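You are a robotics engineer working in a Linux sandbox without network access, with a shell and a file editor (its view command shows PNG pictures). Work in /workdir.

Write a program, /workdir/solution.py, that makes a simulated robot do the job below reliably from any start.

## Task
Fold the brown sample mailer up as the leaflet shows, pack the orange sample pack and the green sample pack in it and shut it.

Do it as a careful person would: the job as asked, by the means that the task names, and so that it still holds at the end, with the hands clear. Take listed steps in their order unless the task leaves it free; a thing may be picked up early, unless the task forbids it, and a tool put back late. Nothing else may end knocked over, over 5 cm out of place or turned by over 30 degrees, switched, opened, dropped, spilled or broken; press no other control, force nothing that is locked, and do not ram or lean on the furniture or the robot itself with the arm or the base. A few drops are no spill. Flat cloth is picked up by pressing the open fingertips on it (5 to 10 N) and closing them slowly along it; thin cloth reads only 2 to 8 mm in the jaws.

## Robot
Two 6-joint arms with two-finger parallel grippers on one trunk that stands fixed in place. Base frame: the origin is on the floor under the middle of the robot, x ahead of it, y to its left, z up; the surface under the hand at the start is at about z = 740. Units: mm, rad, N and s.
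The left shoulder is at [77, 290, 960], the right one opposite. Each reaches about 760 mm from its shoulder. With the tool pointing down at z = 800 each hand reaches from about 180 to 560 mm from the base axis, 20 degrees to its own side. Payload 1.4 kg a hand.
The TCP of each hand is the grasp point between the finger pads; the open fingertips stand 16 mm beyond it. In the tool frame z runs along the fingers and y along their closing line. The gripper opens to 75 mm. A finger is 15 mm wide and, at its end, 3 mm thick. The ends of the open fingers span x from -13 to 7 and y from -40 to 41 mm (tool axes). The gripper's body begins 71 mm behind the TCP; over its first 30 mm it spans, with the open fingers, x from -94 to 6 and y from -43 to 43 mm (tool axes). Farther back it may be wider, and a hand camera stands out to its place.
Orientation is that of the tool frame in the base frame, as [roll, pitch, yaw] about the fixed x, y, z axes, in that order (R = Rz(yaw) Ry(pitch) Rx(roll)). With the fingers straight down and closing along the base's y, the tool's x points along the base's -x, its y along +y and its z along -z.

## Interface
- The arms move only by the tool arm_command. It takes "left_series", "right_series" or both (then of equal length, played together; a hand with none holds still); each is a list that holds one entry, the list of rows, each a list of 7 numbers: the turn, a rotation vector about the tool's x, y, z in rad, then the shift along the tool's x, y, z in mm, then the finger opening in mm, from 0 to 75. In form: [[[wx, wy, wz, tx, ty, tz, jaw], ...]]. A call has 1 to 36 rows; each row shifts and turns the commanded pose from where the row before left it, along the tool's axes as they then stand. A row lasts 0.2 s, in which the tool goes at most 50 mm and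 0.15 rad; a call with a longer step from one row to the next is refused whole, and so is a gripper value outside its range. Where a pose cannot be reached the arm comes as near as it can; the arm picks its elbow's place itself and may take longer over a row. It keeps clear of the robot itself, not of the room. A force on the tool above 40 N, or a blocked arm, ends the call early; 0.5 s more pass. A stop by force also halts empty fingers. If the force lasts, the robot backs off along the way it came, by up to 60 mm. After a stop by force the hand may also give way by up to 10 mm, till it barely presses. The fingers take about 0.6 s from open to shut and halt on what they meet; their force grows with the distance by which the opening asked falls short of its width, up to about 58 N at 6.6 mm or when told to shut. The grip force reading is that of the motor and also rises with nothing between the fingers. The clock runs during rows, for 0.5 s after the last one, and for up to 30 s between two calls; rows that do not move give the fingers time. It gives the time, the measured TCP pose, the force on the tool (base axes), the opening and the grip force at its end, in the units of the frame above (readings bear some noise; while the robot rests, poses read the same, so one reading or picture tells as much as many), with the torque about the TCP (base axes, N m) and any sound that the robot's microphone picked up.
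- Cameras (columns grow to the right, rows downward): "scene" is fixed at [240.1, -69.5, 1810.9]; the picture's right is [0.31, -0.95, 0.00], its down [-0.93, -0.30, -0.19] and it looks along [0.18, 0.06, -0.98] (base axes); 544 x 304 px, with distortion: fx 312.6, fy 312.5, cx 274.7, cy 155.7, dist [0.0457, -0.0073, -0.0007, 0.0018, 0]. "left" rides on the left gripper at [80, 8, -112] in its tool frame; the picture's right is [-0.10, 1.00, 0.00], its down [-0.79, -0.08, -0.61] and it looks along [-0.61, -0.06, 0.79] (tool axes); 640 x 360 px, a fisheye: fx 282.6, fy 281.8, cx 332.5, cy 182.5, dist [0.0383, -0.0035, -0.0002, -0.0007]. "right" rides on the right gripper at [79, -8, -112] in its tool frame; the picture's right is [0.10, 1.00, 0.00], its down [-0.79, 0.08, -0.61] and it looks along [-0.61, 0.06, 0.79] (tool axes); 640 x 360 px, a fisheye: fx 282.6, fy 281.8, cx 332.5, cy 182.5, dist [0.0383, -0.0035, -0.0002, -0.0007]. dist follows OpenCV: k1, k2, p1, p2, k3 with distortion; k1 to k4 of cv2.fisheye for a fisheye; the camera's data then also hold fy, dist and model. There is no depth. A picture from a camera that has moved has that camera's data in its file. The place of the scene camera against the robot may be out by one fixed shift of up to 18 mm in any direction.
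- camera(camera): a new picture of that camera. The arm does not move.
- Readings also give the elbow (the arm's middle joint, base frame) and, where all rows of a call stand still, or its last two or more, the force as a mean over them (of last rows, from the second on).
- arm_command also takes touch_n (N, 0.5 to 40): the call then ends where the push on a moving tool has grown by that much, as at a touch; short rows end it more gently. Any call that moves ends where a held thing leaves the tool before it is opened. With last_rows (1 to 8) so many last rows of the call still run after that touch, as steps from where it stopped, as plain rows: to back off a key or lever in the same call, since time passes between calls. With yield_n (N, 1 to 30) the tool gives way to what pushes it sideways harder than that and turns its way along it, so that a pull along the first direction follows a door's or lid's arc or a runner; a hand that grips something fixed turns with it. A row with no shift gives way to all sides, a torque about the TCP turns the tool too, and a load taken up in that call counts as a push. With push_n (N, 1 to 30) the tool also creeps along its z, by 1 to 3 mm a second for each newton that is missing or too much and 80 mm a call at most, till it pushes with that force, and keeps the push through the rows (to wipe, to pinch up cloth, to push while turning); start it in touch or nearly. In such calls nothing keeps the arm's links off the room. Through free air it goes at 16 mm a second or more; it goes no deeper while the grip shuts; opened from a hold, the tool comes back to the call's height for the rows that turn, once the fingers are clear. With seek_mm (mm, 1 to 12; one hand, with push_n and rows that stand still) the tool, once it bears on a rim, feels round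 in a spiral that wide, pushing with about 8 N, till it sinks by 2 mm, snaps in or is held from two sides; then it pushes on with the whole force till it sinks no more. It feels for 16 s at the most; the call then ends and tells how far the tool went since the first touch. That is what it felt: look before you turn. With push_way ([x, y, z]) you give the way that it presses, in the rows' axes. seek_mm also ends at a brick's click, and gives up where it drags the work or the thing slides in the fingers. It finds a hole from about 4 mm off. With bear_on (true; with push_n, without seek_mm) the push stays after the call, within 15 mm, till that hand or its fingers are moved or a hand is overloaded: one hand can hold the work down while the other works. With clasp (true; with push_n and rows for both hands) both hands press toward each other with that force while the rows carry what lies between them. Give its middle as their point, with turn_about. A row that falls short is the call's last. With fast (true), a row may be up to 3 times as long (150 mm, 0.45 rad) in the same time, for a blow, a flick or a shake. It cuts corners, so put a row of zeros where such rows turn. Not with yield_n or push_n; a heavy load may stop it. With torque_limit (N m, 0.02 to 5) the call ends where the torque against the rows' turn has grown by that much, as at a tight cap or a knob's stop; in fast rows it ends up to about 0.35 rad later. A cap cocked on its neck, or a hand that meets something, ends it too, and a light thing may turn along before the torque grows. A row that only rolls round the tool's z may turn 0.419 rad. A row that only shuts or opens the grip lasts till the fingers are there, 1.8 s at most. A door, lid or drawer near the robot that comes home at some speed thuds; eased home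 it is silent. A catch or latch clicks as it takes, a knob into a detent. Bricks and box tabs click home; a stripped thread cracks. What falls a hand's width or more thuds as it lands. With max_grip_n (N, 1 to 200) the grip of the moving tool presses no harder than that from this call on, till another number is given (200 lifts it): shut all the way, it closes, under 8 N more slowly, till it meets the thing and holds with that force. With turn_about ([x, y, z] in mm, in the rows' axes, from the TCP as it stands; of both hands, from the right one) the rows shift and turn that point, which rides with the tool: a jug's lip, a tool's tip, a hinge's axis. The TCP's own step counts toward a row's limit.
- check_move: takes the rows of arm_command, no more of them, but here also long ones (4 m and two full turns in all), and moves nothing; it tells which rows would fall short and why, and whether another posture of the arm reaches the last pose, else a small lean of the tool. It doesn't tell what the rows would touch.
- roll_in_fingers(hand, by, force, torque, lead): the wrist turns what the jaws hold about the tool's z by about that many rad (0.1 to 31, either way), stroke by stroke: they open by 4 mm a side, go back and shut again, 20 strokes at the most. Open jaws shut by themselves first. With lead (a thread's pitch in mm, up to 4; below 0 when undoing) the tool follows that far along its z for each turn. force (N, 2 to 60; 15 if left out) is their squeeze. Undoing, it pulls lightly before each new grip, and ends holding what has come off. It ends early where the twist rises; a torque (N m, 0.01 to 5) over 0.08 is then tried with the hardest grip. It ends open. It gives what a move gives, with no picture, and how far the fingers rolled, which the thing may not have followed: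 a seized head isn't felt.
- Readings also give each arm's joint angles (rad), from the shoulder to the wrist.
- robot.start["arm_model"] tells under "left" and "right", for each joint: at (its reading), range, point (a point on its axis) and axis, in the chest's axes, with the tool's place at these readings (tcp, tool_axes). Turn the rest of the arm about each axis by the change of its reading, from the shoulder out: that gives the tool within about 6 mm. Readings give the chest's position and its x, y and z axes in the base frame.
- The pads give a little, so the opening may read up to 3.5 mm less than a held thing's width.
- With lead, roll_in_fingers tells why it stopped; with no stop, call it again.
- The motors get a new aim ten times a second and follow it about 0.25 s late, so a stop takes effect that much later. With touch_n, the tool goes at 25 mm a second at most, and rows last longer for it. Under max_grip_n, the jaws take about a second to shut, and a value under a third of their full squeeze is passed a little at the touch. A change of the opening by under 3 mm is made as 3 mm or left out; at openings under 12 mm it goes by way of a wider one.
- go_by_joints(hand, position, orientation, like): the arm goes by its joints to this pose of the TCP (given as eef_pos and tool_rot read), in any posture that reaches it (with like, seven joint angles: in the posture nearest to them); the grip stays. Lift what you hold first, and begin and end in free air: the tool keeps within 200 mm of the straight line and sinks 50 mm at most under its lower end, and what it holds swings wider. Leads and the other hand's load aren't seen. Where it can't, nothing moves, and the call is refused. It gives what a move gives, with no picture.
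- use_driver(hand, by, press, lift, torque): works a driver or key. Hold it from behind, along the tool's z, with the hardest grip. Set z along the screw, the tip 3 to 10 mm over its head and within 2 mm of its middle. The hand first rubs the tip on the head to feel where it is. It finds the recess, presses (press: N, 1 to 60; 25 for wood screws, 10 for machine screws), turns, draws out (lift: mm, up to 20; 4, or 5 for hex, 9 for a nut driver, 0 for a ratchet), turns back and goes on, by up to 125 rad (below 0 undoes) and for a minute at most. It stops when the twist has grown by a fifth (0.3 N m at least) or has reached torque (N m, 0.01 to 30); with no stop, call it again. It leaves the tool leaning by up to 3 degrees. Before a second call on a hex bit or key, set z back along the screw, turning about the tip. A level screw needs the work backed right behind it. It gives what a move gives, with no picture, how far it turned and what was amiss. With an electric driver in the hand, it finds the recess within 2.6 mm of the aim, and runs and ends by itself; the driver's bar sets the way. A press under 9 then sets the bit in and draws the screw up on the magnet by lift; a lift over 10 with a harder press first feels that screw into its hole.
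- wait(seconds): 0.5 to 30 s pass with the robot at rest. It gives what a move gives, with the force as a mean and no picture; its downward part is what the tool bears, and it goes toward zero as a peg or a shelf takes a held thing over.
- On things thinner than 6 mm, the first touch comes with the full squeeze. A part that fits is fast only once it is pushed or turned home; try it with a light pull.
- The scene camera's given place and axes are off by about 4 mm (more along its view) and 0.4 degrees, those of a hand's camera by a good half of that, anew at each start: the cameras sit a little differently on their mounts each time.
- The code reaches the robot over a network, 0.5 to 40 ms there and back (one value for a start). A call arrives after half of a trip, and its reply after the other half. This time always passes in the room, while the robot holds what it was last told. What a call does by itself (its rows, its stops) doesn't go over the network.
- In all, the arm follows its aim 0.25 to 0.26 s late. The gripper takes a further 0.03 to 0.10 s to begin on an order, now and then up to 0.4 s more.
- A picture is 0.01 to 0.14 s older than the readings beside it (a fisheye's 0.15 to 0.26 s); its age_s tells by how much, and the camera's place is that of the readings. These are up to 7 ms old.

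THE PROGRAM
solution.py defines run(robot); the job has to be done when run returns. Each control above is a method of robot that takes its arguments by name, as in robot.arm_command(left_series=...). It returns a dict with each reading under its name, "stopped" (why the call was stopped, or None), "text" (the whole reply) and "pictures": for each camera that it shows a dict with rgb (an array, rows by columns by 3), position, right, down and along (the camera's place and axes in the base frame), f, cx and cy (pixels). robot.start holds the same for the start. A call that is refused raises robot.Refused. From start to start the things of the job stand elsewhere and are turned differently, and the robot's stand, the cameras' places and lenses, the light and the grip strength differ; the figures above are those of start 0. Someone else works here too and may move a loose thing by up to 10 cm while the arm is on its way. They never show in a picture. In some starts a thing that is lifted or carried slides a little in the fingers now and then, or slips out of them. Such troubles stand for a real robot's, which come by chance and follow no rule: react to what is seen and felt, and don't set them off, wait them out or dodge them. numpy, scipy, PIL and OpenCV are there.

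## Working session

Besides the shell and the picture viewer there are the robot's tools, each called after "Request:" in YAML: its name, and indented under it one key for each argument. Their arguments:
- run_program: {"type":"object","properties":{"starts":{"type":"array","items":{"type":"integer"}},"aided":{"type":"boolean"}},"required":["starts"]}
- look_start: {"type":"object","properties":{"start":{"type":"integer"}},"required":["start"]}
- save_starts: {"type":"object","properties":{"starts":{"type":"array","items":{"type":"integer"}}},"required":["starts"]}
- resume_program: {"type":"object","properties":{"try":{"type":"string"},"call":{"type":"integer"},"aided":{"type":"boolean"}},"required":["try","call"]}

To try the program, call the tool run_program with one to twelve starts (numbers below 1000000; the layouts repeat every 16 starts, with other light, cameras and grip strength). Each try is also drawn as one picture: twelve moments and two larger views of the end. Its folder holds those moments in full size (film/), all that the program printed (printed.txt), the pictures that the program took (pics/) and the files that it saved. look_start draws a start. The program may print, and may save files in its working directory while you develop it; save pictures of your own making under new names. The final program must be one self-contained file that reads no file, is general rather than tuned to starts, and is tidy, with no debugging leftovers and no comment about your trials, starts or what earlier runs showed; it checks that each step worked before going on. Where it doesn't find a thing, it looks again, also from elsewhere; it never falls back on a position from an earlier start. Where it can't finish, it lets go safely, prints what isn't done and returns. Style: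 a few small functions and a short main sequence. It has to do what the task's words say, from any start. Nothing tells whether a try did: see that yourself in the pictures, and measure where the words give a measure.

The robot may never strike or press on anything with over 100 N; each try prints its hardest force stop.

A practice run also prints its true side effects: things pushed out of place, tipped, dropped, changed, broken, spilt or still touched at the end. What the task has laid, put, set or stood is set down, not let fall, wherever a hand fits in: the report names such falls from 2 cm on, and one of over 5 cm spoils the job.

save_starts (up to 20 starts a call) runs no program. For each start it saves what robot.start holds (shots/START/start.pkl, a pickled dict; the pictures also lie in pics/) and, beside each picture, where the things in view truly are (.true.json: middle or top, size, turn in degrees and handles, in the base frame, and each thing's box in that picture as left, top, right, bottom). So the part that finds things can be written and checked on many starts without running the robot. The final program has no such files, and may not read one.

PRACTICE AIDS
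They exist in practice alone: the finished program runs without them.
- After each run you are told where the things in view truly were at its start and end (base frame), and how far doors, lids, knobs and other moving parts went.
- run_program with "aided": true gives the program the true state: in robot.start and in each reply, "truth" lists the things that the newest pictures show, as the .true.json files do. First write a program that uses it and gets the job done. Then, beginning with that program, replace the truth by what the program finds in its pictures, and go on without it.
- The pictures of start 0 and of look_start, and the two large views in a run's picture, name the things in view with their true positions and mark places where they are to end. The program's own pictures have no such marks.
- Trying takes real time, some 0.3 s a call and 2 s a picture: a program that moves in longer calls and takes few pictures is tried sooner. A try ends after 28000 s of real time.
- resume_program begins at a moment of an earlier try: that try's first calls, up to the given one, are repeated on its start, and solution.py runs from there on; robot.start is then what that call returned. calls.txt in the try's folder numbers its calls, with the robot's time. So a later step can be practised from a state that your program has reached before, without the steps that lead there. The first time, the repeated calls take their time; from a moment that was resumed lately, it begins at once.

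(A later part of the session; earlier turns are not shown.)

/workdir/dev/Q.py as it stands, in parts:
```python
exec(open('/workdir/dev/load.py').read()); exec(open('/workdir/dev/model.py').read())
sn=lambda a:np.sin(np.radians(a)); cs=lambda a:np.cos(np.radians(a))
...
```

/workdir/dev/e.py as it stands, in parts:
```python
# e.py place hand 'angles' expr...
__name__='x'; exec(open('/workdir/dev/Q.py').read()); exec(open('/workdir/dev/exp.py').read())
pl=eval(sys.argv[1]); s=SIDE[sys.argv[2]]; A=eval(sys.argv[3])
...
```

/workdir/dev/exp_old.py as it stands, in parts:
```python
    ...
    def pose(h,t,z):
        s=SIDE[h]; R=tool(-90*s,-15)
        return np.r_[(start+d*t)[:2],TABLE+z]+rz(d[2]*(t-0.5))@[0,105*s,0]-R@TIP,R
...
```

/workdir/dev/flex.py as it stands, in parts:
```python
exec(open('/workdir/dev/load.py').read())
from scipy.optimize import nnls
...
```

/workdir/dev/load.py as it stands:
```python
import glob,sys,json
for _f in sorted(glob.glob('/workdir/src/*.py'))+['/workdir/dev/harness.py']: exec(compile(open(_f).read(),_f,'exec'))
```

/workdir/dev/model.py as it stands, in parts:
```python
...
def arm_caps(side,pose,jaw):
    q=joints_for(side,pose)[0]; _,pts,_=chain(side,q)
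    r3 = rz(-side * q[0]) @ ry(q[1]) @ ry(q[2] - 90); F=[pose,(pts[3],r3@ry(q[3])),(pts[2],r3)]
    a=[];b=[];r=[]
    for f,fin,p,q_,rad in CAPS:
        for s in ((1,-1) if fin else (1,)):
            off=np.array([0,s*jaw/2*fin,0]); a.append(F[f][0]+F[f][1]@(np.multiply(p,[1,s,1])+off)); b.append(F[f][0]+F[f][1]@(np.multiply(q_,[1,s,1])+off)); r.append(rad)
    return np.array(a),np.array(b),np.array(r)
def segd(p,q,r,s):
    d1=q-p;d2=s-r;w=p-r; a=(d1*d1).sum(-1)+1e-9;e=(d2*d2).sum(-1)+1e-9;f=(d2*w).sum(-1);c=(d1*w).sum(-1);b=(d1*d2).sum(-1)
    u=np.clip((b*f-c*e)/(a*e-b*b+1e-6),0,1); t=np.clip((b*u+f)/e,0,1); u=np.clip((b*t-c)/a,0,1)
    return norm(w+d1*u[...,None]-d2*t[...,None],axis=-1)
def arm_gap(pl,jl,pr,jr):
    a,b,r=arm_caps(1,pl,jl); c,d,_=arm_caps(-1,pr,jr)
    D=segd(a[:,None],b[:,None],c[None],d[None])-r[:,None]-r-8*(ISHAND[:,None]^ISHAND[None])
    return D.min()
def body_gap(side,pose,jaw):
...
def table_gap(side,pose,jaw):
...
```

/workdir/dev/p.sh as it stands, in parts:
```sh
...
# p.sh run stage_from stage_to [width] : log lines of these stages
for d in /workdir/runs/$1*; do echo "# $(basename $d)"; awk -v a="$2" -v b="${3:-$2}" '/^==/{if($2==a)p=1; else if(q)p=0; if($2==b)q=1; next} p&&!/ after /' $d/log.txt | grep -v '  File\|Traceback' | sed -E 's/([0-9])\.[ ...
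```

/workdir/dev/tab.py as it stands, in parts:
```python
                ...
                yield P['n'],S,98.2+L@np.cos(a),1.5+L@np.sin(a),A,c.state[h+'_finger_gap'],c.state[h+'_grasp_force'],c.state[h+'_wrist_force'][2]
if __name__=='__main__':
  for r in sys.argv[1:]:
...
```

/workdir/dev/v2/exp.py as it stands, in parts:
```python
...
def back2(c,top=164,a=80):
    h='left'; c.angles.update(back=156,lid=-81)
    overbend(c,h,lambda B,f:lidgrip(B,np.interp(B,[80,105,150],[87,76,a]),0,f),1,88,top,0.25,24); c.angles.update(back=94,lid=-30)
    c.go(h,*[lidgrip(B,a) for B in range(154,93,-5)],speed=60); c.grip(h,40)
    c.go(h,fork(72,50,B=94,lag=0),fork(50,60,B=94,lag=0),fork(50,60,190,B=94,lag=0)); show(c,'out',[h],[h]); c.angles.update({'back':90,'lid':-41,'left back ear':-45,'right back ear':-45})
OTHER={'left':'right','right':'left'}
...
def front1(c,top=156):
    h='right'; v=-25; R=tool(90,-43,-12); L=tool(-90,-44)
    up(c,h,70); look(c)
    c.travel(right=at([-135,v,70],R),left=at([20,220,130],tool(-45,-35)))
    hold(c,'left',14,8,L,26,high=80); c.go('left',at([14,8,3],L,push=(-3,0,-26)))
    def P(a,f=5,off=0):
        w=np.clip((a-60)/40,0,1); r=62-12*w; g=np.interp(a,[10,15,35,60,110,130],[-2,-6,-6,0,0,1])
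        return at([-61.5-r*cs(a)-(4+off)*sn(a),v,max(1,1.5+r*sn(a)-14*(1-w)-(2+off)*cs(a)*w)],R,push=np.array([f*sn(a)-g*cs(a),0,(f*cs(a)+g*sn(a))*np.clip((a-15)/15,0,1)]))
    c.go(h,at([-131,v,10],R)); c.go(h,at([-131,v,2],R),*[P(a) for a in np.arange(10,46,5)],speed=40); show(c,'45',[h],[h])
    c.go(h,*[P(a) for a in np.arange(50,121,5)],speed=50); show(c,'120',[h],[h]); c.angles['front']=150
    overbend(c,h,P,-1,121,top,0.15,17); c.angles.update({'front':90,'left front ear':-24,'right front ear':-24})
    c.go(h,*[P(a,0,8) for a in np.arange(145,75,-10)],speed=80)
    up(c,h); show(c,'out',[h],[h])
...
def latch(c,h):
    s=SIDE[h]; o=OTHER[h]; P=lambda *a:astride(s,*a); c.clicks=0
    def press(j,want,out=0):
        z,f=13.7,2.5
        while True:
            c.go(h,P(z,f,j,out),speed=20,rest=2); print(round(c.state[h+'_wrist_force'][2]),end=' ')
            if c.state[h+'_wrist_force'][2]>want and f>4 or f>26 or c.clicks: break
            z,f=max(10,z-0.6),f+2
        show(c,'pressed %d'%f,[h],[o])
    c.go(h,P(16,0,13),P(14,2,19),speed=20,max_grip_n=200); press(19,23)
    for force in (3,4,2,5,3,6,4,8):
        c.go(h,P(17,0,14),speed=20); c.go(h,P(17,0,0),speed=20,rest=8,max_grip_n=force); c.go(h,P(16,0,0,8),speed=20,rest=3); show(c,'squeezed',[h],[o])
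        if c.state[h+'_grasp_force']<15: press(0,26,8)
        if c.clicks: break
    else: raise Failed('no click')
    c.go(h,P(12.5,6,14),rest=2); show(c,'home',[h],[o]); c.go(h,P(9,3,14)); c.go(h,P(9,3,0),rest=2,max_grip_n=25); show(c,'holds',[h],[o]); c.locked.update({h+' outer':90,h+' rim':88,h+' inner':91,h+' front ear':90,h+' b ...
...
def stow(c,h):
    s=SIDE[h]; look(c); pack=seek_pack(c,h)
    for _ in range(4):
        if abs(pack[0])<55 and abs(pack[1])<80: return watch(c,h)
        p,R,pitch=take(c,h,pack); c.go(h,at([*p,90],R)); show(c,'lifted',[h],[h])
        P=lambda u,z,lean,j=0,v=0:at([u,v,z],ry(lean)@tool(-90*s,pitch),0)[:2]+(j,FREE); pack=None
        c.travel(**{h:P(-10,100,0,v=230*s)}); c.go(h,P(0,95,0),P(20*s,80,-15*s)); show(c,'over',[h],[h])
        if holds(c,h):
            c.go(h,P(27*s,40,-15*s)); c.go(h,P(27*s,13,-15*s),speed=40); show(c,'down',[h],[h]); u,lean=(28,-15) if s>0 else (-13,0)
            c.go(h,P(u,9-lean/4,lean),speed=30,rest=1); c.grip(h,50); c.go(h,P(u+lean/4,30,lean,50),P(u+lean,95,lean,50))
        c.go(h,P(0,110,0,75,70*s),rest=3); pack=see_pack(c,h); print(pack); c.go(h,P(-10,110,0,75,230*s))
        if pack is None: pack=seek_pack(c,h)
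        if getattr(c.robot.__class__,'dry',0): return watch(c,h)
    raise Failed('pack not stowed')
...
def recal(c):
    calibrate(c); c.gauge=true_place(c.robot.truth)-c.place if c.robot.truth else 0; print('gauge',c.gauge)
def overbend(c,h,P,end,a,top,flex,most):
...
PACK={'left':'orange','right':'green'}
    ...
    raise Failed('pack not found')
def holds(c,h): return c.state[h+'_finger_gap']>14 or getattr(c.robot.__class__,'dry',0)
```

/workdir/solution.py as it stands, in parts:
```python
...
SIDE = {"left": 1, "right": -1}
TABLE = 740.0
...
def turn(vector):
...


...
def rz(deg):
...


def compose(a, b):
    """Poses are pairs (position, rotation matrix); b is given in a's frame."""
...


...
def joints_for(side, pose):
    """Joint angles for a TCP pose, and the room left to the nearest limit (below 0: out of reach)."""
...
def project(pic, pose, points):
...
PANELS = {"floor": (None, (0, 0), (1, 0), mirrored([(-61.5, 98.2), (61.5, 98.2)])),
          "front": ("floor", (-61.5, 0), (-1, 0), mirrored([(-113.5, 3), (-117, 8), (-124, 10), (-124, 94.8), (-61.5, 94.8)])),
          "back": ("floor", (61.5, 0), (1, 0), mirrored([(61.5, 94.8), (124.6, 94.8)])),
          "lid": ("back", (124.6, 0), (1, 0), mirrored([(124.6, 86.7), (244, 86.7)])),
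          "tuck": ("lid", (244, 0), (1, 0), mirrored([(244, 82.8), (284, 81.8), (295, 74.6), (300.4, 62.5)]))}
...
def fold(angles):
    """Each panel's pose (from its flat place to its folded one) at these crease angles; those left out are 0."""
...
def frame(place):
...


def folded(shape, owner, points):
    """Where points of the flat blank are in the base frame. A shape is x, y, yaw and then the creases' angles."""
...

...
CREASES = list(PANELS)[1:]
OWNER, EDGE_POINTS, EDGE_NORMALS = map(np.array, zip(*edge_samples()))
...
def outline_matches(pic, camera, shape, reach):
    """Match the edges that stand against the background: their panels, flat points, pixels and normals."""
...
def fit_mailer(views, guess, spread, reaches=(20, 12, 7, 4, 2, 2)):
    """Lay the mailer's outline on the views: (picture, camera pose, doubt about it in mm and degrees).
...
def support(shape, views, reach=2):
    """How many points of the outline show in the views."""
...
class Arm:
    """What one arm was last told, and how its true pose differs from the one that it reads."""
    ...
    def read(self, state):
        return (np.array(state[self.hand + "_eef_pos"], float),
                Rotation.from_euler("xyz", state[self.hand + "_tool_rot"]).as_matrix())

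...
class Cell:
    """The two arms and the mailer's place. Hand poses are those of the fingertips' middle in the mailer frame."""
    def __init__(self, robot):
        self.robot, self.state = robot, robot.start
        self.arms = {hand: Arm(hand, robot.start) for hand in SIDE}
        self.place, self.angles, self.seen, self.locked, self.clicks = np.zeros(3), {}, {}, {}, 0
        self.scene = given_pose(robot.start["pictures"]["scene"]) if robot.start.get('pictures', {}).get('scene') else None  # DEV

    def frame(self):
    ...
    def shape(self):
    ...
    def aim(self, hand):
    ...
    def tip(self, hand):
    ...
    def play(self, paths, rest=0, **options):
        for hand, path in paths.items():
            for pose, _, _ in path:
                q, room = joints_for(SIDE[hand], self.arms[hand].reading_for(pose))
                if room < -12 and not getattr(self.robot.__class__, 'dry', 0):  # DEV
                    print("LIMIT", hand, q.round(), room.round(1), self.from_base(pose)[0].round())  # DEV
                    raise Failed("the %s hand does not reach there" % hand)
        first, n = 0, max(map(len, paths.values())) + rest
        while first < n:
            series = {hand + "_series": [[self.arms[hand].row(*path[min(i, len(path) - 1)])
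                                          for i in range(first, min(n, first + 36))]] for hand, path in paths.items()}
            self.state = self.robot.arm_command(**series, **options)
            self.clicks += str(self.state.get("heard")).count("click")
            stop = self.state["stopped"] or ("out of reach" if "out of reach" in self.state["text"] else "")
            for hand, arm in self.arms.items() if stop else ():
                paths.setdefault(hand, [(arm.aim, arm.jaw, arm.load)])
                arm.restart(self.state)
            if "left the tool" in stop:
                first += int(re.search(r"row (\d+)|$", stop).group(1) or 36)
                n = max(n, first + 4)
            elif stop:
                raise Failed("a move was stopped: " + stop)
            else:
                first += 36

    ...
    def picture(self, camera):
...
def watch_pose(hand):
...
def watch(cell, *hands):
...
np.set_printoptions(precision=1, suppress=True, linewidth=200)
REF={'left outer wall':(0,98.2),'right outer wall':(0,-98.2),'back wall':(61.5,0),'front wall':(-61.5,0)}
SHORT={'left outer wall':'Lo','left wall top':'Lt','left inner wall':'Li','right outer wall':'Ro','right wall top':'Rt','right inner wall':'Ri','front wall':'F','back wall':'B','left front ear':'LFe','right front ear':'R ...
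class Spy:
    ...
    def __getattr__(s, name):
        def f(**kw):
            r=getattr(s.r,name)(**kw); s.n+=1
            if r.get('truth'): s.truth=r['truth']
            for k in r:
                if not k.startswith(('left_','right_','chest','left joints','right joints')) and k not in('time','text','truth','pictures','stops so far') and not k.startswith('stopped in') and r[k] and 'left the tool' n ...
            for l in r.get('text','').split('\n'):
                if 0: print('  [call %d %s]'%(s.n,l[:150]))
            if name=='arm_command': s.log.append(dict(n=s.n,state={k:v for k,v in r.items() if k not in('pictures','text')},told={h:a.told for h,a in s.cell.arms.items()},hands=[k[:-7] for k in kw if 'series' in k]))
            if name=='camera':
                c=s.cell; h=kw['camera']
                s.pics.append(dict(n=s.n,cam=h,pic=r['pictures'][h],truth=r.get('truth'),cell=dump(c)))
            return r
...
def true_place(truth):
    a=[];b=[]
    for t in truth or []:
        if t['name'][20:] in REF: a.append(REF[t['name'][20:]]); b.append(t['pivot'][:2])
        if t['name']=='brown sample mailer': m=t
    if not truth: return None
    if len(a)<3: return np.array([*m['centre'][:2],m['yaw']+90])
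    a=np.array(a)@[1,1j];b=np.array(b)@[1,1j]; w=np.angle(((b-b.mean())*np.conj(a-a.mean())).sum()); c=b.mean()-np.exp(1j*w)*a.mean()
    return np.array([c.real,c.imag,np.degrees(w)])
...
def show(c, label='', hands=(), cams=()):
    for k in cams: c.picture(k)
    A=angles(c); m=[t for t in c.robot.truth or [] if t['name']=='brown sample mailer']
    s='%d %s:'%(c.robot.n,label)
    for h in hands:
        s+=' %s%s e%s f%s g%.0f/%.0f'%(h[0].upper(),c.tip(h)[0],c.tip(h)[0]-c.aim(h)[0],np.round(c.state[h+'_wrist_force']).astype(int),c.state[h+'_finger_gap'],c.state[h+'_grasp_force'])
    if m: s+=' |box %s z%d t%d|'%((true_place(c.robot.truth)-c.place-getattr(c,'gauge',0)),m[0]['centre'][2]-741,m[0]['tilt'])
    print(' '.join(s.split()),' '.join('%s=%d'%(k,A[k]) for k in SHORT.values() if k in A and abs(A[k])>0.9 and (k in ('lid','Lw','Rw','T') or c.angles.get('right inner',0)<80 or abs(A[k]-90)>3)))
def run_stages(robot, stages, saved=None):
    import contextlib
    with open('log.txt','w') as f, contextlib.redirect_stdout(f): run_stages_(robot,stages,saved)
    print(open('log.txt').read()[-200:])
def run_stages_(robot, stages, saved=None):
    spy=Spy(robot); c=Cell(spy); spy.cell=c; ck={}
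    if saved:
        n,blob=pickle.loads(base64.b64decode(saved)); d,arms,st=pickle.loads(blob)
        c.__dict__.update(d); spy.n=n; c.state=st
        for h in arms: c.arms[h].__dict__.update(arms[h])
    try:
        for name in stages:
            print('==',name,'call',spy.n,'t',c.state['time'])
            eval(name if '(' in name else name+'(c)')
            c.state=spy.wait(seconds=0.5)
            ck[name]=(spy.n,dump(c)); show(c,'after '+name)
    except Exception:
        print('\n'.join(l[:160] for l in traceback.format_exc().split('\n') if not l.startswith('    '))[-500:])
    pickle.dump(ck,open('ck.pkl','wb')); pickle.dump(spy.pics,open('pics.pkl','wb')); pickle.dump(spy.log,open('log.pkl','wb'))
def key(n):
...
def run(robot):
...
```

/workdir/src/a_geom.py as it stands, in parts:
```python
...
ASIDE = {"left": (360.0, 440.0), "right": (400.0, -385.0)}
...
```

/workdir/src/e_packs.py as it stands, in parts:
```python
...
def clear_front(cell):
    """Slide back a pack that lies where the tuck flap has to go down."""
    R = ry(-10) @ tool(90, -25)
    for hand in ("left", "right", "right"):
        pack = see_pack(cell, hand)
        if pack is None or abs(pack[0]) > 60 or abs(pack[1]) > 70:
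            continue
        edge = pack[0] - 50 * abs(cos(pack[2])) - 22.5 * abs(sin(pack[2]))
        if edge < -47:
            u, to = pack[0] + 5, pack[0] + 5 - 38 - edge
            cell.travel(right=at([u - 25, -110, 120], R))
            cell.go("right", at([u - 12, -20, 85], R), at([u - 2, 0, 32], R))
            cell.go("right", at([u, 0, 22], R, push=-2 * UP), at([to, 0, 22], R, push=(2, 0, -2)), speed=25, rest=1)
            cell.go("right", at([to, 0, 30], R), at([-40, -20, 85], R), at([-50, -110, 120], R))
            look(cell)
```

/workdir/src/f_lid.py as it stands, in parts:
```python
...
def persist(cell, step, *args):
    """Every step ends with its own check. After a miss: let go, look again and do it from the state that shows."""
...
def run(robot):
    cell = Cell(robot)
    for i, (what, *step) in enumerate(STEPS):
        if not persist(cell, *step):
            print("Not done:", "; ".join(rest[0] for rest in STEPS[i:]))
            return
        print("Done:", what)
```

```bash
cd /workdir && mv dev/exp.py dev/v2/exp_last.py && : > dev/exp.py && cat > dev/harness.py <<'E'

# ================= DEV HARNESS
import pickle, base64, traceback, sys, contextlib
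np.set_printoptions(precision=1, suppress=True, linewidth=200)
REF={'left outer wall':(0,98.2),'right outer wall':(0,-98.2),'back wall':(61.5,0),'front wall':(-61.5,0)}
SHORT={'left outer wall':'Lo','left wall top':'Lt','left inner wall':'Li','right outer wall':'Ro','right wall top':'Rt','right inner wall':'Ri','front wall':'F','back wall':'B','left front ear':'LFe','right front ear':'RFe','left back ear':'LBe','right back ear':'RBe','lid':'lid','left lid wing':'Lw','right lid wing':'Rw','tuck flap':'T'}
PEEK={}
def callers():
    f=sys._getframe(2); out=[]
    while f and f.f_code.co_name not in('persist','run_stages_'):
        if f.f_code.co_name not in('play','go','go_both','travel','grip','f','wait','<dictcomp>','<listcomp>','look_'): out.append(f.f_code.co_name)
        f=f.f_back
    return out
class Spy:
    def __init__(s, robot, n=0):
        s.r=robot; s.start=robot.start; s.n=n; s.Refused=robot.Refused; s.truth=robot.start.get('truth'); s.pics=[]; s.cell=None; s.log=[]
    def __getattr__(s, name):
        def f(**kw):
            who=callers()
            try: r=getattr(s.r,name)(**kw)
            except s.Refused as e: print('  [REFUSED in %s: %s]'%(who,str(e)[:200])); raise
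            s.n+=1; c=s.cell
            if r.get('truth'): s.truth=r['truth']
            for k in r:
                if not k.startswith(('left_','right_','chest','left joints','right joints')) and k not in('time','text','truth','pictures','stops so far') and not k.startswith('stopped in') and r[k]: print('  [call %d %s: %s]'%(s.n,k,'slid' if 'left the tool' in str(r[k]) else str(r[k])[:70]))
            if name=='arm_command':
                hands=[k[:-7] for k in kw if 'series' in k]; c.state=r
                s.log.append(dict(n=s.n,who=who,state={k:v for k,v in r.items() if k not in('pictures','text')},told={h:a.told for h,a in c.arms.items()},hands=hands,tip={h:c.tip(h) for h in SIDE},aim={h:c.aim(h) for h in SIDE},place=c.place.copy()))
                show(c,who[0] if who else '',hands,[k for w in who for k in PEEK.get(w,())])
            if name=='camera': s.pics.append(dict(n=s.n,who=who,cam=kw['camera'],pic=r['pictures'][kw['camera']],truth=r.get('truth'),cell=dump(c)))
            return r
        return f
def dump(c):
    d={k:v for k,v in c.__dict__.items() if k not in('robot','arms','state')}
    return pickle.dumps((d,{h:a.__dict__ for h,a in c.arms.items()},{k:v for k,v in c.state.items() if k not in('pictures','text','truth')}))
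def undump(blob):
    d,arms,st=pickle.loads(blob); c=Cell.__new__(Cell); c.pitch_on_pack=dict.fromkeys(SIDE,0); c.__dict__.update(d); c.state=st; c.arms={}
    for h in arms: a=Arm.__new__(Arm); a.__dict__.update(arms[h]); c.arms[h]=a
    return c
def true_place(truth):
    a=[];b=[];m=None
    for t in truth or []:
        if t['name'][20:] in REF: a.append(REF[t['name'][20:]]); b.append(t['pivot'][:2])
        if t['name']=='brown sample mailer': m=t
    if len(a)<3: return m and np.array([*m['centre'][:2],(m['yaw']+270)%360-180])
    a=np.array(a)@[1,1j];b=np.array(b)@[1,1j]; w=np.angle(((b-b.mean())*np.conj(a-a.mean())).sum()); c=b.mean()-np.exp(1j*w)*a.mean()
    return np.array([c.real,c.imag,np.degrees(w)])
def angles(c): return {SHORT[t['name'][20:]]:t['now'] for t in c.robot.truth or [] if t['name'][20:] in SHORT}
def show(c, label='', hands=(), cams=()):
    n=c.robot.n
    for k in cams: c.picture(k)
    A=angles(c); T=c.robot.truth or []; m=[t for t in T if t['name']=='brown sample mailer']
    s='%d %s:'%(n,label)
    for h in hands if label not in('watch','survey') else ():
        s+=' %s%s e%s f%s g%.0f/%.0f'%(h[0].upper(),c.tip(h)[0],c.tip(h)[0]-c.aim(h)[0],np.round(c.state[h+'_wrist_force']).astype(int),c.state[h+'_finger_gap'],c.state[h+'_grasp_force'])
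    if m:
        pl=true_place(T); s+=' |box %s z%d t%d|'%((pl-c.place-getattr(c,'gauge',0)),m[0]['centre'][2]-741,m[0]['tilt'])
        for t in T:
            x=rz(-pl[2])@(np.array(t.get('centre',[0,0,0]))-[*pl[:2],740])
            if 'pack' in t['name'] and abs(x[1])<80: s+=' %su=%d %sz=%d'%(t['name'][0],x[0],t['name'][0],x[2])
    print(' '.join(s.split()),' '.join('%s=%d'%(k,round(A[k])) for k in SHORT.values() if k in A))
def key(n):
    w=n.split(); return {'front':'F','back':'B','tuck':'T'}.get(n,n) if len(w)==1 else w[0][0].upper()+{'front':'Fe','back':'Be','wing':'w','outer':'o','rim':'t','inner':'i'}[w[1]]
def instrument():
    G=globals(); look0,cal0,see0=look,calibrate,see_pack
    def look_(c,*hands):
        before=c.place.copy(); look0(c,*hands); k=(len(hands) or 2)+1
        T=list({t['name']:t for P in c.robot.pics[-k:] for t in P['truth'] or []}.values()); c.robot.truth=T; A=angles(c)
        for P in c.robot.pics[-k:]: P['shape']=c.shape()
        print(c.robot.n,'LOOK',c.place.round(),'moved',(c.place-before).round(),'err%s'%(true_place(T)-c.place-getattr(c,'gauge',0)) if true_place(T) is not None else '',' '.join('%s=%d%s'%(key(n),round(a),'(%d)'%round(A[key(n)]) if key(n) in A and abs(A[key(n)]-a)>(1.2 if n in('front','back') else 4) else '') for n,a in c.angles.items()))
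    def cal_(c):
        cal0(c); c.gauge=true_place(c.robot.truth)-c.place if c.robot.truth else 0; print(c.robot.n,'CAL',c.place,'gauge',c.gauge)
    def see_(c,h):
        p=see0(c,h); T=[t for t in c.robot.truth or [] if t['name'].startswith(PACK[h])]
        print(c.robot.n,'PACK',PACK[h],p,*['true %s'%np.r_[c.frame()[1].T@(t['centre']-c.frame()[0]-np.r_[(getattr(c,'gauge',0)*np.ones(3))[:2],0]),(t['yaw']-c.place[2])%180] for t in T]); return p
    G['look'],G['calibrate'],G['see_pack']=look_,cal_,see_
    for i,s in enumerate(STEPS): STEPS[i]=(s[0],G[s[1].__name__],*s[2:])
def stage_name(s): return s[1].__name__+''.join(a[0].upper() for a in s[2:])
NAMES=[stage_name(s) for s in STEPS]
def run_stages(robot, stages, saved=None):
    with open('log.txt','w') as f, contextlib.redirect_stdout(f): run_stages_(robot,stages,saved)
    L=open('log.txt').read().split('\n'); print('\n'.join(l[:120] for l in L if l.startswith(('Trouble','While','Not done','END','Traceback')))[-600:])
def run_stages_(robot, stages, saved=None):
    instrument(); spy=Spy(robot); ck={}
    if saved:
        spy.n,blob=pickle.loads(base64.b64decode(saved)); c=undump(blob); c.robot=spy
    else: c=Cell(spy)
    spy.cell=c
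    try:
        for name in stages:
            print('==',name,'call',spy.n,'t',c.state['time'])
            if name not in NAMES: eval(name if '(' in name else name+'(c)')
            elif not persist(c,*STEPS[NAMES.index(name)][1:]): print('Not done',name); break
            ck[name]=(spy.n,dump(c))
    except Exception:
        print('\n'.join(l[:160] for l in traceback.format_exc().split('\n') if not l.startswith('    '))[-500:]); print('Traceback')
    print('END',name,c.state['time'])
    for P in spy.pics: P['pic'].pop('warmth',None)
    pickle.dump(ck,open('ck.pkl','wb')); pickle.dump(spy.pics,open('pics.pkl','wb')); pickle.dump(spy.log,open('log.pkl','wb'))
E
cat > dev/build.py <<'E'
# usage: build.py [-r rundir stage] stage1 from:to ...
import sys,glob,pickle,base64,os
a=sys.argv[1:]; saved=None
if a[0]=='-r':
    d=glob.glob(f'runs/{a[1]}*')[0]; ck=pickle.load(open(d+'/ck.pkl','rb')); print('resume',os.path.basename(d),'call',ck[a[2]][0])
    saved=base64.b64encode(pickle.dumps(ck[a[2]])).decode(); a=a[3:]
s=''.join(open(f).read() for f in sorted(glob.glob('src/*.py'))+['dev/harness.py','dev/exp.py'])
G={}; exec(compile(s,'solution.py','exec'),G); ALL=G['NAMES']; st=[]
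for k in a:
    if ':' in k and '(' not in k: i,j=k.split(':'); st+=ALL[ALL.index(i or ALL[0]):ALL.index(j or ALL[-1])+1]
    else: st.append(k)
s+=f'\nPEEK.update({os.environ.get("PEEK","{}")})\ndef run(robot):\n    run_stages(robot,{st!r},{saved!r})\n'
compile(s,'solution.py','exec'); open('solution.py','w').write(s); print(st[0],'..',st[-1])
E
cat > dev/data.py <<'E'
exec(open('/workdir/dev/load.py').read())
def cell_of(P): return undump(P['cell'])
def pics(r): return pickle.load(open(glob.glob(f'/workdir/runs/{r}*')[0]+'/pics.pkl','rb'))
def log(r): return pickle.load(open(glob.glob(f'/workdir/runs/{r}*')[0]+'/log.pkl','rb'))
def cam_of(P):
    c=cell_of(P); a=c.arms.get(P['cam']); return compose(a.true(a.read(c.state)),a.mount) if a else c.scene
def draw(pic,cam,state,sc=1):
    im=cv2.resize(pic['rgb'][...,::-1],None,fx=sc,fy=sc,interpolation=cv2.INTER_CUBIC)
    for u,v in project(pic,cam,folded(state,OWNER,EDGE_POINTS-[0,0,1.5])): cv2.circle(im,(int((u+.5)*sc),int((v+.5)*sc)),0,(255,0,0),-1)
    for u,v in outline_matches(pic,cam,state,2)[2]: cv2.circle(im,(int((u+.5)*sc),int((v+.5)*sc)),1,(0,0,255),-1)
    return im
E
cat > dev/lv.py <<'E'
# lv.py run n... : pictures with the fitted model (-n: raw)
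exec(open('/workdir/dev/data.py').read())
Ps=pics(sys.argv[1]); ims=[]
for n in map(int,sys.argv[2:]):
    P=[P for P in Ps if P['n']==abs(n)][0]; pic=P['pic']; im=pic['rgb'][...,::-1].copy()
    if n>0:
        shape,(v,)=fit_mailer([(pic,cam_of(P),(1,.15))],P.get('shape',cell_of(P).shape()),0,(3,2)); im=draw(pic,v[1],shape); print(n,P['cam'],support(shape,[v]))
    ims.append(cv2.resize(im,(640,360)))
while len(ims)%2: ims.append(ims[0]*0)
cv2.imwrite('/workdir/v/a.png',np.vstack([np.hstack(ims[i:i+2]) for i in range(0,len(ims),2)]))
E
cat > dev/p.py <<'E'
# p.py run from [to] [regex]: log of these stages (or call numbers); true angles only where changed
import sys,re,glob
a=sys.argv[2]; b=sys.argv[3] if len(sys.argv)>3 else a; pat=sys.argv[4] if len(sys.argv)>4 else ''
for d in sorted(glob.glob(f'/workdir/runs/{sys.argv[1]}*')):
    print('#',d.split('/')[-1]); p=a==''; q=False; last={}; seen={}
    for l in open(d+'/log.txt'):
        l=l.rstrip()
        if l.startswith('=='):
            n=l.split()[1]
            if a.isdigit(): continue
            if n==a: p=True
            elif q: p=False
            if n==b: q=True
            if not (p and pat and re.search(pat,'==')): continue
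        m=re.match(r'(?:  \[call )?(\d+) ',l)
        if a.isdigit() and m: p=int(a)<=int(m[1])<=int(b)
        if 'File' in l or not l or ': slid]' in l: continue
        l=re.sub(r'-?\d+\.\d*',lambda m:'%d'%round(float(m[0])),l); l=' '.join(l.split()).replace('[ ','[').replace(' ]',']').replace('|box ','|'); l=re.sub(r' z[01] t0','',l); l=re.sub(r' (\||err)\[-?[01] -?[01] 0\]\|?','',l); l=re.sub(r' moved \[-?[01] -?[01] 0\]| g0/[345]\d| e\[-?[01] -?[01] -?[01]\]','',l)
        show=p and re.search(pat,l)
        def f(m):
            D=seen if 'LOOK' in l else last; k,v=m[1],int(m[2])
            if abs(D.get(k,0)-v)<(2 if k in 'FB' and v>70 else 3) and not m[3]: return ''
            if show or not p: D[k]=v
            return m[0]
        l=re.sub(r' ([A-Za-z]+)=(-?\d+)(\(-?\d+\))?',f,l)
        if show and not l.endswith(':'): print(l[:190])
E
cat > dev/dry.py <<'E'
# ideal robot; prints limits and clearances.  usage: dry.py from:to [x y yaw]
exec(open('/workdir/dev/load.py').read()); exec(open('/workdir/dev/model.py').read()); exec(open('/workdir/dev/exp.py').read())
GRID={}
for _n,(_,_,_,_o) in PANELS.items():
    _o=np.array(_o,np.float32); _g=[(u,v,1.5) for u in np.arange(-130,305,9.) for v in np.arange(-230,231,9.) if cv2.pointPolygonTest(_o,(u,v),False)>0]
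    GRID[_n]=np.r_[np.array(_g).reshape(-1,3),EDGE_POINTS[OWNER==list(PANELS).index(_n)]]
class Fake:
    class Refused(Exception): pass
    n=0; cell=None; on=True
    def __init__(s):
        s.pose={h:watch_pose(h) for h in SIDE}; s.jaw={h:75 for h in SIDE}; s.t=0; s.start=s.state(); s.worst={}
    def state(s):
        d={'stopped':None,'heard':'click','time':s.t,'text':'','pictures':{k:dict(right=[1,0,0],down=[0,1,0],along=[0,0,1],position=[0,0,0]) for k in('left','right','scene')}}
        for h in SIDE:
            d[h+'_eef_pos']=s.pose[h][0]; d[h+'_tool_rot']=Rotation.from_matrix(s.pose[h][1]).as_euler('xyz'); d[h+'_finger_gap']=max(17,s.jaw[h]); d[h+'_wrist_force']=[0,0,0]; d[h+'_grasp_force']=0
        return d
    def arm_command(s,**kw):
        hs=[h for h in SIDE if h+'_series' in kw]; s.n+=1; s.t+=0.5; c=s.cell; who=s.worst.setdefault((lambda:callers())()[1],{})
        P={n:compose(c.frame(),p) for n,p in fold(c.angles).items() if n}; X={n:GRID[n]@P[n][1].T+P[n][0] for n in P}; X={n:x for n,x in X.items() if x[:,2].max()>TABLE+8}
        for i in range(len(kw[hs[0]+'_series'][0])):
            s.t+=0.2; w={}
            for h in hs:
                r=kw[h+'_series'][0][i]; s.pose[h]=compose(s.pose[h],(np.array(r[3:6]),turn(r[:3]))); s.jaw[h]=r[6]; assert 0<=r[6]<=75,r
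                true=c.arms[h].last=c.arms[h].aims.pop(0)
                if not s.on: continue
                w['body']=min(w.get('body',999),body_gap(SIDE[h],s.pose[h],r[6])); w['room'+h[0]]=joints_for(SIDE[h],s.pose[h])[1]
                w['table']=min(w.get('table',999),table_gap(SIDE[h],true,r[6])+6)
                a,b,rad=arm_caps(SIDE[h],true,r[6])
                for n,x in X.items():
                    D=segd(a[:,None],b[:,None],x[None],x[None])-rad[:,None]; k=D.min(1).argmin()
                    w[h[0]+('fin' if k<6 else 'cam' if k in(11,12) else 'body')+':'+key(n)]=D.min()+9
            if s.on: w['arm']=arm_gap(s.pose['left'],s.jaw['left'],s.pose['right'],s.jaw['right'])
            for k in w: who[k]=min(who.get(k,999),w[k])
        return s.state()
    def wait(s,seconds): s.t+=seconds; return s.state()
    def camera(s,camera): return s.state()
_row=Arm.row
def row(s,pose,jaw,load): s.__dict__.setdefault('aims',[]).append(pose); return _row(s,pose,jaw,load)
Arm.row=row
Cell.settle=lambda *a,**k:None
def look(c,*hands):
    watch(c,*(hands or SIDE)); c.angles.update(c.locked)
    if c.angles.get('back',0)>80: c.angles['back']=88
def calibrate(c): watch(c,*SIDE)
def check(good,trouble):
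    if not good: print('   check:',trouble)
PACKS={}
def see_pack(c,h): return PACKS.get(h,np.r_[(np.array(ASIDE[h])-c.place[:2])@c.frame()[1][:2,:2],0])
def dry(first,last,place=None,hook=None):
    c=Cell(Fake()); c.robot.cell=c; c.place=np.array([400.,30,10]); c.angles=dict.fromkeys(CREASES,0)
    for i,(name,s) in enumerate(zip(NAMES,STEPS)):
        c.robot.on=i>=NAMES.index(first)
        if name==first:
            if place is not None: c.place=np.array(place,float)
            if hook: hook(c)
        globals()[s[1].__name__](c,*s[2:])
        for who,W in c.robot.worst.items():
            bad={k:int(v)-9*(':' in k)-6*(k=='table') for k,v in W.items() if v<(14 if k in('arm','body') else 9 if k[:4]!='room' else 4)}
            if bad: print(name,who,str(bad).replace("'",''))
        c.robot.worst={}
        if name==last: break
    print('time',round(c.robot.t)); return c
if __name__=='__main__':
    i,j=sys.argv[1].split(':'); dry(i or NAMES[0],j or NAMES[-1],sys.argv[2:5] or None)
E
time python3 dev/dry.py :
```

```text
raise_back take_lid {table: -2, rfin:F: -2}
raise_front raise_front {rfin:F: -4}
fold_earsR fold_ear {rfin:RFe: -3, rfin:RBe: -4}
fold_earsL fold_ear {lfin:LFe: -3, lfin:LBe: -4}
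close_sideL raise_side {lfin:Li: -4}
close_sideL lock_tabs {lfin:LBe: -3}
close_sideL press {lfin:LBe: -3}
close_sideR lift {arm: 9}
close_sideR raise_side {rfin:Ri: -3}
close_sideR lock_tabs {rfin:RBe: -4}
close_sideR press {rfin:RBe: -4}
release_tray release_tray {rfin:RBe: -4, rfin:Ro: -4, rfin:Rt: -3, rfin:Ri: -3, lfin:LBe: -4, lfin:Lo: -4, lfin:Lt: -3, lfin:Li: -4}
release_tray unclamp {rfin:RBe: -4, rfin:Ro: -3, rfin:Rt: -3, rfin:Ri: -3, lfin:LBe: -3, lfin:Lo: -3, lfin:Lt: -3, lfin:Li: -3}
   check: the orange pack is not in the tray
   check: the green pack is not in the tray
bend_tuck clamp {lfin:LFe: -3, lfin:Lo: -3, lfin:Lt: -4, lfin:Li: -3}
bend_tuck shift_tray {lfin:LFe: -3, lfin:Lo: -3, lfin:Lt: -4, lfin:Li: -3}
bend_tuck bend_tuck {rfin:lid: -4, rfin:T: -4, rfin:Rw: -9, rbody:Rw: -1}
bend_tuck unclamp {lfin:LFe: -3, lfin:Lo: -3, lfin:Lt: -4, lfin:Li: -3}
bend_wings turn_wing_in {lfin:Lw: -4, rfin:Rw: -4}
bend_wings bend_wings {lfin:lid: -2, lfin:Lw: -4, rfin:lid: -2, rfin:Rw: -4}
shut_lid lead_tuck_in {rfin:lid: -1, rfin:T: -3}
time 632
real	0m17.077s
user	0m17.136s
sys	0m0.068s
```

```bash
cd /workdir && python3 dev/build.py -r 112_start3 bend_wings 'look(c)' shut_lid
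```

```text
resume 112_start3 call 596
look(c) .. shut_lid
```

Request:
resume_program:
  try: "112_start3"
  call: 596
  aided: true

```text
start 3: the program ran to its end; ended at 975 s after 39 calls; force stops 0; side effects: none; picture: runs/113_start3/film.png
truly, at the start (base frame, mm): brown sample mailer middle [327.0, 114.0, 741.0], turned -60.0 degrees; orange sample pack middle [319.0, 405.0, 749.0], turned -79.0 degrees; brown sample mailer inside top [330.0, 116.0, 743.0], turned -60.0 degrees; green sample pack middle [425.0, -227.0, 749.0], turned 4.0 degrees; brown sample mailer left back ear middle [344.0, 266.0, 741.0], turned to 0.0 degrees (shut 90.0, open 0.0); brown sample mailer left wall top middle [244.0, 257.0, 741.0], turned to 0.0 degrees (shut 90.0, open 0.0); brown sample mailer left inner wall middle [227.0, 286.0, 741.0], turned to 0.0 degrees (shut 90.0, open 0.0); brown sample mailer left outer wall middle [261.0, 227.0, 741.0], turned to 0.0 degrees (shut 90.0, open 0.0); brown sample mailer right front ear middle [309.0, -38.0, 741.0], turned to -0.0 degrees (shut 90.0, open 0.0); brown sample mailer left lid wing middle [431.0, 303.0, 741.0], turned to 0.0 degrees (shut 90.0, open 0.0); brown sample mailer front wall middle [247.0, 68.0, 741.0], turned to 0.0 degrees (shut 90.0, open 0.0); brown sample mailer right outer wall middle [392.0, 2.0, 741.0], turned to 0.0 degrees (shut 90.0, open 0.0); brown sample mailer right wall top middle [410.0, -28.0, 741.0], turned to 0.0 degrees (shut 90.0, open 0.0); brown sample mailer back wall middle [407.0, 161.0, 741.0], turned to -0.0 degrees (shut 90.0, open 0.0); brown sample mailer left front ear middle [186.0, 174.0, 741.0], turned to -0.0 degrees (shut 90.0, open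 0.0); brown sample mailer right inner wall middle [427.0, -58.0, 741.0], turned to 0.0 degrees (shut 90.0, open 0.0)
truly, at the end (base frame, mm): brown sample mailer left wall top middle [376.0, 98.0, 805.0], turned to 87.3 degrees (shut 90.0, open 0.0); brown sample mailer right wall top middle [380.0, -92.0, 805.0], turned to 89.0 degrees (shut 90.0, open 0.0); brown sample mailer left outer wall middle [376.0, 102.0, 773.0], turned to 89.6 degrees (shut 90.0, open 0.0); brown sample mailer left lid wing middle [377.0, 89.0, 779.0], turned to 94.1 degrees (shut 90.0, open 0.0); brown sample mailer left inner wall middle [376.0, 95.0, 774.0], turned to 92.0 degrees (shut 90.0, open 0.0); brown sample mailer right outer wall middle [380.0, -95.0, 773.0], turned to 89.6 degrees (shut 90.0, open 0.0); brown sample mailer right lid wing middle [380.0, -83.0, 779.0], turned to 91.4 degrees (shut 90.0, open 0.0); brown sample mailer right inner wall middle [380.0, -88.0, 774.0], turned to 90.3 degrees (shut 90.0, open 0.0); brown sample mailer lid middle [379.0, 3.0, 802.0], turned to 91.1 degrees (shut 90.0, open 0.0); brown sample mailer back wall middle [439.0, 5.0, 773.0], turned to 91.1 degrees (shut 90.0, open 0.0); brown sample mailer front wall middle [316.0, 2.0, 773.0], turned to 89.2 degrees (shut 90.0, open 0.0)
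truly, parts that move: brown sample mailer left back ear turns from 90 (shut) to 0 (open) degrees: 0 at the start, -78.1 to 155.3 on the way, 89.5 at the end; brown sample mailer left wall top turns from 90 (shut) to 0 (open) degrees: 0 at the start, -0.7 to 90.4 on the way, 87.3 at the end; brown sample mailer left inner wall turns from 90 (shut) to 0 (open) degrees: 0 at the start, -0.2 to 126.6 on the way, 92 at the end; brown sample mailer left outer wall turns from 90 (shut) to 0 (open) degrees: 0 at the start, -0.1 to 90.4 on the way, 89.6 at the end; brown sample mailer right front ear turns from 90 (shut) to 0 (open) degrees: -0 at the start, -51.9 to 160 on the way, 89.5 at the end; brown sample mailer left lid wing turns from 90 (shut) to 0 (open) degrees: 0 at the start, 0 to 157.7 on the way, 94.1 at the end; brown sample mailer front wall turns from 90 (shut) to 0 (open) degrees: 0 at the start, 0 to 152.9 on the way, 89.2 at the end; brown sample mailer right outer wall turns from 90 (shut) to 0 (open) degrees: 0 at the start, -0.1 to 90.5 on the way, 89.6 at the end
END shut_lid 975.3
```

```bash
cd /workdir && python3 dev/p.py 113 'look(c)' shut_lid; python3 dev/build.py -r 112_start4 bend_wings 'look(c)' shut_lid
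```

```text
# 113_start3
597 watch: |[5 2 1]| ou=34 oz=12 gu=-27 gz=12 Lo=90 Lt=87 Li=92 Ro=90 Rt=89 Ri=90 LFe=90 LBe=90 RBe=90 Lw=94 Rw=92 T=58
600 LOOK [379 1 0] moved [5 2 1] F=90 B=89(90) T=58 LFe=90 LBe=90 Lw=92 Lo=90 Lt=88 Li=91 RFe=90 RBe=90 Rw=92 Ro=90 Rt=88 Ri=91
601 PACK orange None true [35 8 12 89]
602 PACK green [-26 3 90] true [-26 -5 12 89]
603 clear_front: R[-54 -114 121] e[-8 -4 -2] f[3 1 0] F=90 B=90
604 clear_front: R[-24 -2 36] e[-1 -2 1] f[-3 -3 1]
605 clear_front: R[-6 -2 26] e[4 -2 1] f[-3 -2 2] lid=-6 T=61
606 clear_front: R[-50 -110 124] f[3 2 0]
610 LOOK [378 1 0] err[2 0 0] B=87(90) lid=0(-6)
611 PACK green [-24 3 90] true [-26 -5 12 89]
612 lead_tuck_in: R[20 -181 220] f[4 0 2] g60/0 L[73 192 125] e[3 2 0] f[-4 -1 0] |[2 0 0]|
613 lead_tuck_in: R[89 -4 233] e[4 1 3] f[-4 -2 -2] g57/0 |[2 0 0]|
614 lead_tuck_in: R[53 -6 188] e[-1 -1 2] f[-6 -3 0] g35/0 |[2 0 0]| lid=0 T=78
615 lead_tuck_in: R[-22 -4 138] e[-4 1 1] f[4 1 1] g52/0 |[3 3 0]| lid=40 T=82
616 lead_tuck_in: L[104 -10 40] e[-1 -2 0] f[1 -1 2] |[3 2 0]|
617 lead_tuck_in: L[62 -5 38] e[-6 3 -2] f[7 -2 0] |[-3 2 0]| lid=37 T=92
618 lead_tuck_in: R[-31 -6 114] e[-11 -1 -3] f[1 1 3] g38/1 |[-4 3 0]| lid=52 T=114
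619 lead_tuck_in: R[-35 -5 99] e[-7 0 -3] f[-3 -2 5] g39/1 |[-3 4 0]| lid=60 T=118
620 lead_tuck_in: R[-42 -6 78] e[-8 -1 -6] f[-1 0 4] g42/3 |[-4 3 0]| lid=72 T=113
621 lead_tuck_in: R[-39 -4 87] e[-2 0 1] f[-3 -1 3] g42/4 |[-2 4 0]| lid=69 T=107
622 lead_tuck_in: R[-38 -4 92] e[3 1 0] f[-3 -1 1] g46/0 |[-4 4 1]| lid=73 T=102
623 lead_tuck_in: R[-40 -4 85] e[2 1 0] f[-4 0 3] g46/0 |[-5 4 1]| lid=81 T=97
624 lead_tuck_in: L[79 -8 40] f[-5 3 1] |[-5 4 1]|
625 lead_tuck_in: L[70 190 124] f[5 0 0] |[-5 4 1]|
626 shut_lid: R[-43 -1 90] f[-4 -2 -1] g0/28 |[-6 3 1]|
627 shut_lid: R[-46 -4 74] e[-4 -4 -3] f[-2 -1 3] g0/28 |[-6 3 1]| lid=85 T=94
628 shut_lid: R[-46 -4 67] e[-4 -4 -4] f[0 0 3] g0/28 |[-6 3 1]| lid=89 T=90
629 shut_lid: R[-47 -6 63] e[-5 -6 -6] f[-2 -2 5] g0/29 |[-6 2 1]|
630 shut_lid: R[-47 -7 62] e[-5 -7 -7] f[1 0 8] g0/28 |[-6 2 1]|
631 lift: R[-39 2 122] e[3 2 2] f[0 0 -2] g0/29 |[-6 2 1]|
632 watch: |[-6 2 1]|
635 LOOK [372 4 1] moved [-6 3 1] B=91 lid=85(91) T=90
END shut_lid 975
resume 112_start4 call 580
look(c) .. shut_lid
```

Request:
resume_program:
  try: "112_start4"
  call: 580
  aided: true

```text
start 4: the program ran to its end; ended at 951 s after 47 calls; force stops 0; side effects: none; picture: runs/114_start4/film.png
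truly, at the start (base frame, mm): brown sample mailer middle [332.0, -63.0, 741.0], turned -107.0 degrees; orange sample pack middle [383.0, 291.0, 749.0], turned 150.0 degrees; brown sample mailer inside top [335.0, -64.0, 743.0], turned -107.0 degrees; green sample pack middle [399.0, -352.0, 749.0], turned 117.0 degrees; brown sample mailer left front ear middle [281.0, 82.0, 741.0], turned to -0.0 degrees (shut 90.0, open 0.0); brown sample mailer front wall middle [243.0, -35.0, 741.0], turned to 0.0 degrees (shut 90.0, open 0.0); brown sample mailer left outer wall middle [371.0, 61.0, 741.0], turned to 0.0 degrees (shut 90.0, open 0.0); brown sample mailer left wall top middle [381.0, 95.0, 741.0], turned to 0.0 degrees (shut 90.0, open 0.0); brown sample mailer right outer wall middle [293.0, -187.0, 741.0], turned to 0.0 degrees (shut 90.0, open 0.0); brown sample mailer left inner wall middle [391.0, 127.0, 741.0], turned to 0.0 degrees (shut 90.0, open 0.0); brown sample mailer right wall top middle [282.0, -220.0, 741.0], turned to 0.0 degrees (shut 90.0, open 0.0); brown sample mailer right front ear middle [207.0, -152.0, 741.0], turned to -0.0 degrees (shut 90.0, open 0.0); brown sample mailer right inner wall middle [272.0, -253.0, 741.0], turned to 0.0 degrees (shut 90.0, open 0.0); brown sample mailer right back ear middle [382.0, -207.0, 741.0], turned to 0.0 degrees (shut 90.0, open 0.0); brown sample mailer back wall middle [421.0, -91.0, 741.0], turned to -0.0 degrees (shut 90.0, open 0.0); brown sample mailer left back ear middle [456.0, 27.0, 741.0], turned to 0.0 degrees (shut 90.0, open 0.0)
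truly, at the end (base frame, mm): brown sample mailer left wall top middle [396.0, 115.0, 805.0], turned to 88.4 degrees (shut 90.0, open 0.0); brown sample mailer right wall top middle [411.0, -75.0, 805.0], turned to 88.8 degrees (shut 90.0, open 0.0); brown sample mailer left outer wall middle [396.0, 118.0, 773.0], turned to 89.6 degrees (shut 90.0, open 0.0); brown sample mailer left lid wing middle [397.0, 105.0, 779.0], turned to 94.1 degrees (shut 90.0, open 0.0); brown sample mailer left inner wall middle [397.0, 111.0, 774.0], turned to 91.0 degrees (shut 90.0, open 0.0); brown sample mailer right outer wall middle [412.0, -78.0, 773.0], turned to 89.6 degrees (shut 90.0, open 0.0); brown sample mailer right lid wing middle [411.0, -67.0, 779.0], turned to 89.8 degrees (shut 90.0, open 0.0); brown sample mailer right inner wall middle [411.0, -71.0, 774.0], turned to 90.6 degrees (shut 90.0, open 0.0); brown sample mailer lid middle [404.0, 20.0, 802.0], turned to 91.1 degrees (shut 90.0, open 0.0); brown sample mailer back wall middle [465.0, 25.0, 773.0], turned to 91.1 degrees (shut 90.0, open 0.0); brown sample mailer front wall middle [342.0, 15.0, 773.0], turned to 89.3 degrees (shut 90.0, open 0.0)
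truly, parts that move: brown sample mailer left front ear turns from 90 (shut) to 0 (open) degrees: -0 at the start, -55.9 to 157.3 on the way, 89.5 at the end; brown sample mailer front wall turns from 90 (shut) to 0 (open) degrees: 0 at the start, 0 to 154.1 on the way, 89.3 at the end; brown sample mailer left outer wall turns from 90 (shut) to 0 (open) degrees: 0 at the start, -0.1 to 90.5 on the way, 89.6 at the end; brown sample mailer left wall top turns from 90 (shut) to 0 (open) degrees: 0 at the start, -0.3 to 91.4 on the way, 88.4 at the end; brown sample mailer right outer wall turns from 90 (shut) to 0 (open) degrees: 0 at the start, -0.1 to 90.5 on the way, 89.6 at the end; brown sample mailer left inner wall turns from 90 (shut) to 0 (open) degrees: 0 at the start, 0 to 130.8 on the way, 91 at the end; brown sample mailer right wall top turns from 90 (shut) to 0 (open) degrees: 0 at the start, -0.9 to 90.7 on the way, 88.8 at the end; brown sample mailer right front ear turns from 90 (shut) to 0 (open) degrees: -0 at the start, -55.9 to 158.5 on the way, 89.5 at the end
END shut_lid 951.3
```

```bash
cd /workdir && python3 dev/p.py 114 'look(c)' shut_lid
```

```text
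# 114_start4
581 watch: |[7 5 1]| ou=32 oz=12 gu=-28 gz=12 Lo=90 Lt=88 Li=91 Ro=90 Rt=89 Ri=90 LFe=90 LBe=90 RBe=90 Lw=94 Rw=90 T=58
584 LOOK [382 7 0] moved [7 5 1] F=90 B=89 T=58 LFe=90 LBe=90 Lw=95 Lo=90 Lt=88 Li=91 RFe=90 RBe=90 Rw=89 Ro=90 Rt=88 Ri=91
585 PACK orange None true [32 6 12 93]
586 PACK green [-29 10 90] true [-28 -6 12 91]
587 clear_front: R[-55 -116 118] e[-6 -6 -5] f[2 2 -1] F=90
588 clear_front: R[-24 -2 33] e[2 -2 -2] f[-3 -2 1]
589 clear_front: R[-4 -1 24] e[7 -1 -2] f[2 3 0] |[14 3 1]|
590 clear_front: R[-46 -110 122] e[4 0 -2] f[2 2 0] |[14 3 1]|
591 watch: |[14 3 1]|
594 LOOK [395 9 1] moved [13 2 1] B=89(90)
595 PACK green [-26 9 87] true [-27 -5 12 90]
596 clear_front: R[-52 -114 119] e[-5 -4 -4] f[2 2 -1] B=90
597 clear_front: R[-21 -2 33] e[2 -2 -2] f[-4 -3 0]
598 clear_front: R[-1 -1 24] e[7 -1 -1] f[-2 -2 2] |[12 3 1]| lid=-3 T=62
599 clear_front: R[-48 -110 121] e[2 0 -2] f[3 2 -1] |[12 3 1]|
600 watch: |[12 3 1]|
603 LOOK [407 11 2] moved [11 2 1] B=88(90)
604 lead_tuck_in: R[23 -180 217] e[3 0 -2] f[2 0 1] g60/0 L[70 193 125] e[0 3 0] f[-6 0 -1]
605 lead_tuck_in: R[78 -6 221] e[-2 -2 -9] f[-1 0 -1] g57/0
606 lead_tuck_in: R[52 -4 187] e[2 1 2] f[-8 -2 -1] g35/0 lid=1 T=82
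607 lead_tuck_in: R[-20 -6 135] e[-2 -1 -2] f[1 0 1] g52/0 |[4 2 0]| lid=42 T=85
608 lead_tuck_in: L[104 -8 40] f[-5 2 1] |[4 2 0]|
609 lead_tuck_in: L[61 -5 36] e[-7 3 -3] f[8 0 -1] |[-4 2 0]| lid=38 T=97
610 lead_tuck_in: R[-30 -7 110] e[-10 -2 -7] f[0 0 2] g38/1 |[-4 3 1]| lid=55 T=116
611 lead_tuck_in: R[-32 -7 95] e[-5 -2 -6] f[-2 -1 3] g40/1 |[-2 3 1]| lid=62
612 lead_tuck_in: R[-39 -8 74] e[-5 -3 -9] f[-2 -1 6] g42/2 |[-3 3 1]| lid=74
613 lead_tuck_in: R[-37 -6 84] e[1 -1 -3] f[-4 -2 3] g42/4 |[0 3 1]| T=108
614 lead_tuck_in: R[-36 -5 90] e[6 0 -2] f[-3 -1 4] g45/2 |[-2 4 2]| T=101
615 lead_tuck_in: R[-38 -6 82] e[5 -1 -3] f[-4 0 3] g45/0 |[-4 4 2]| lid=83 T=96
616 lead_tuck_in: L[81 -6 39] e[1 2 0] f[-7 2 0] |[-4 4 2]|
617 lead_tuck_in: L[69 190 123] e[-1 0 -2] f[6 1 0] |[-4 4 2]|
618 shut_lid: R[-40 -2 88] e[2 -2 -1] f[-5 -4 1] |[-5 3 2]|
619 shut_lid: R[-42 -5 72] e[0 -5 -5] f[-2 -2 2] |[-5 3 2]| lid=86 T=93
620 shut_lid: R[-43 -5 63] e[-1 -5 -7] f[0 0 5] |[-5 3 2]| lid=91 T=88
621 shut_lid: R[-42 -6 62] e[0 -6 -7] f[1 0 14] |[-5 3 2]|
622 shut_lid: R[-43 -6 61] e[-1 -6 -8] f[-2 -2 16] |[-5 3 2]|
623 lift: R[-36 0 119] e[6 0 -1] f[-1 0 -2] |[-5 3 2]|
624 watch: |[-5 3 2]|
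627 LOOK [402 14 4] moved [-5 2 2] B=91 lid=85(91) T=91
END shut_lid 951
```

```bash
cd /workdir && sed -i 's/if edge < -47:/if edge < -53:/' src/e_packs.py && python3 dev/build.py :
```

```text
calibrate .. shut_lid
```

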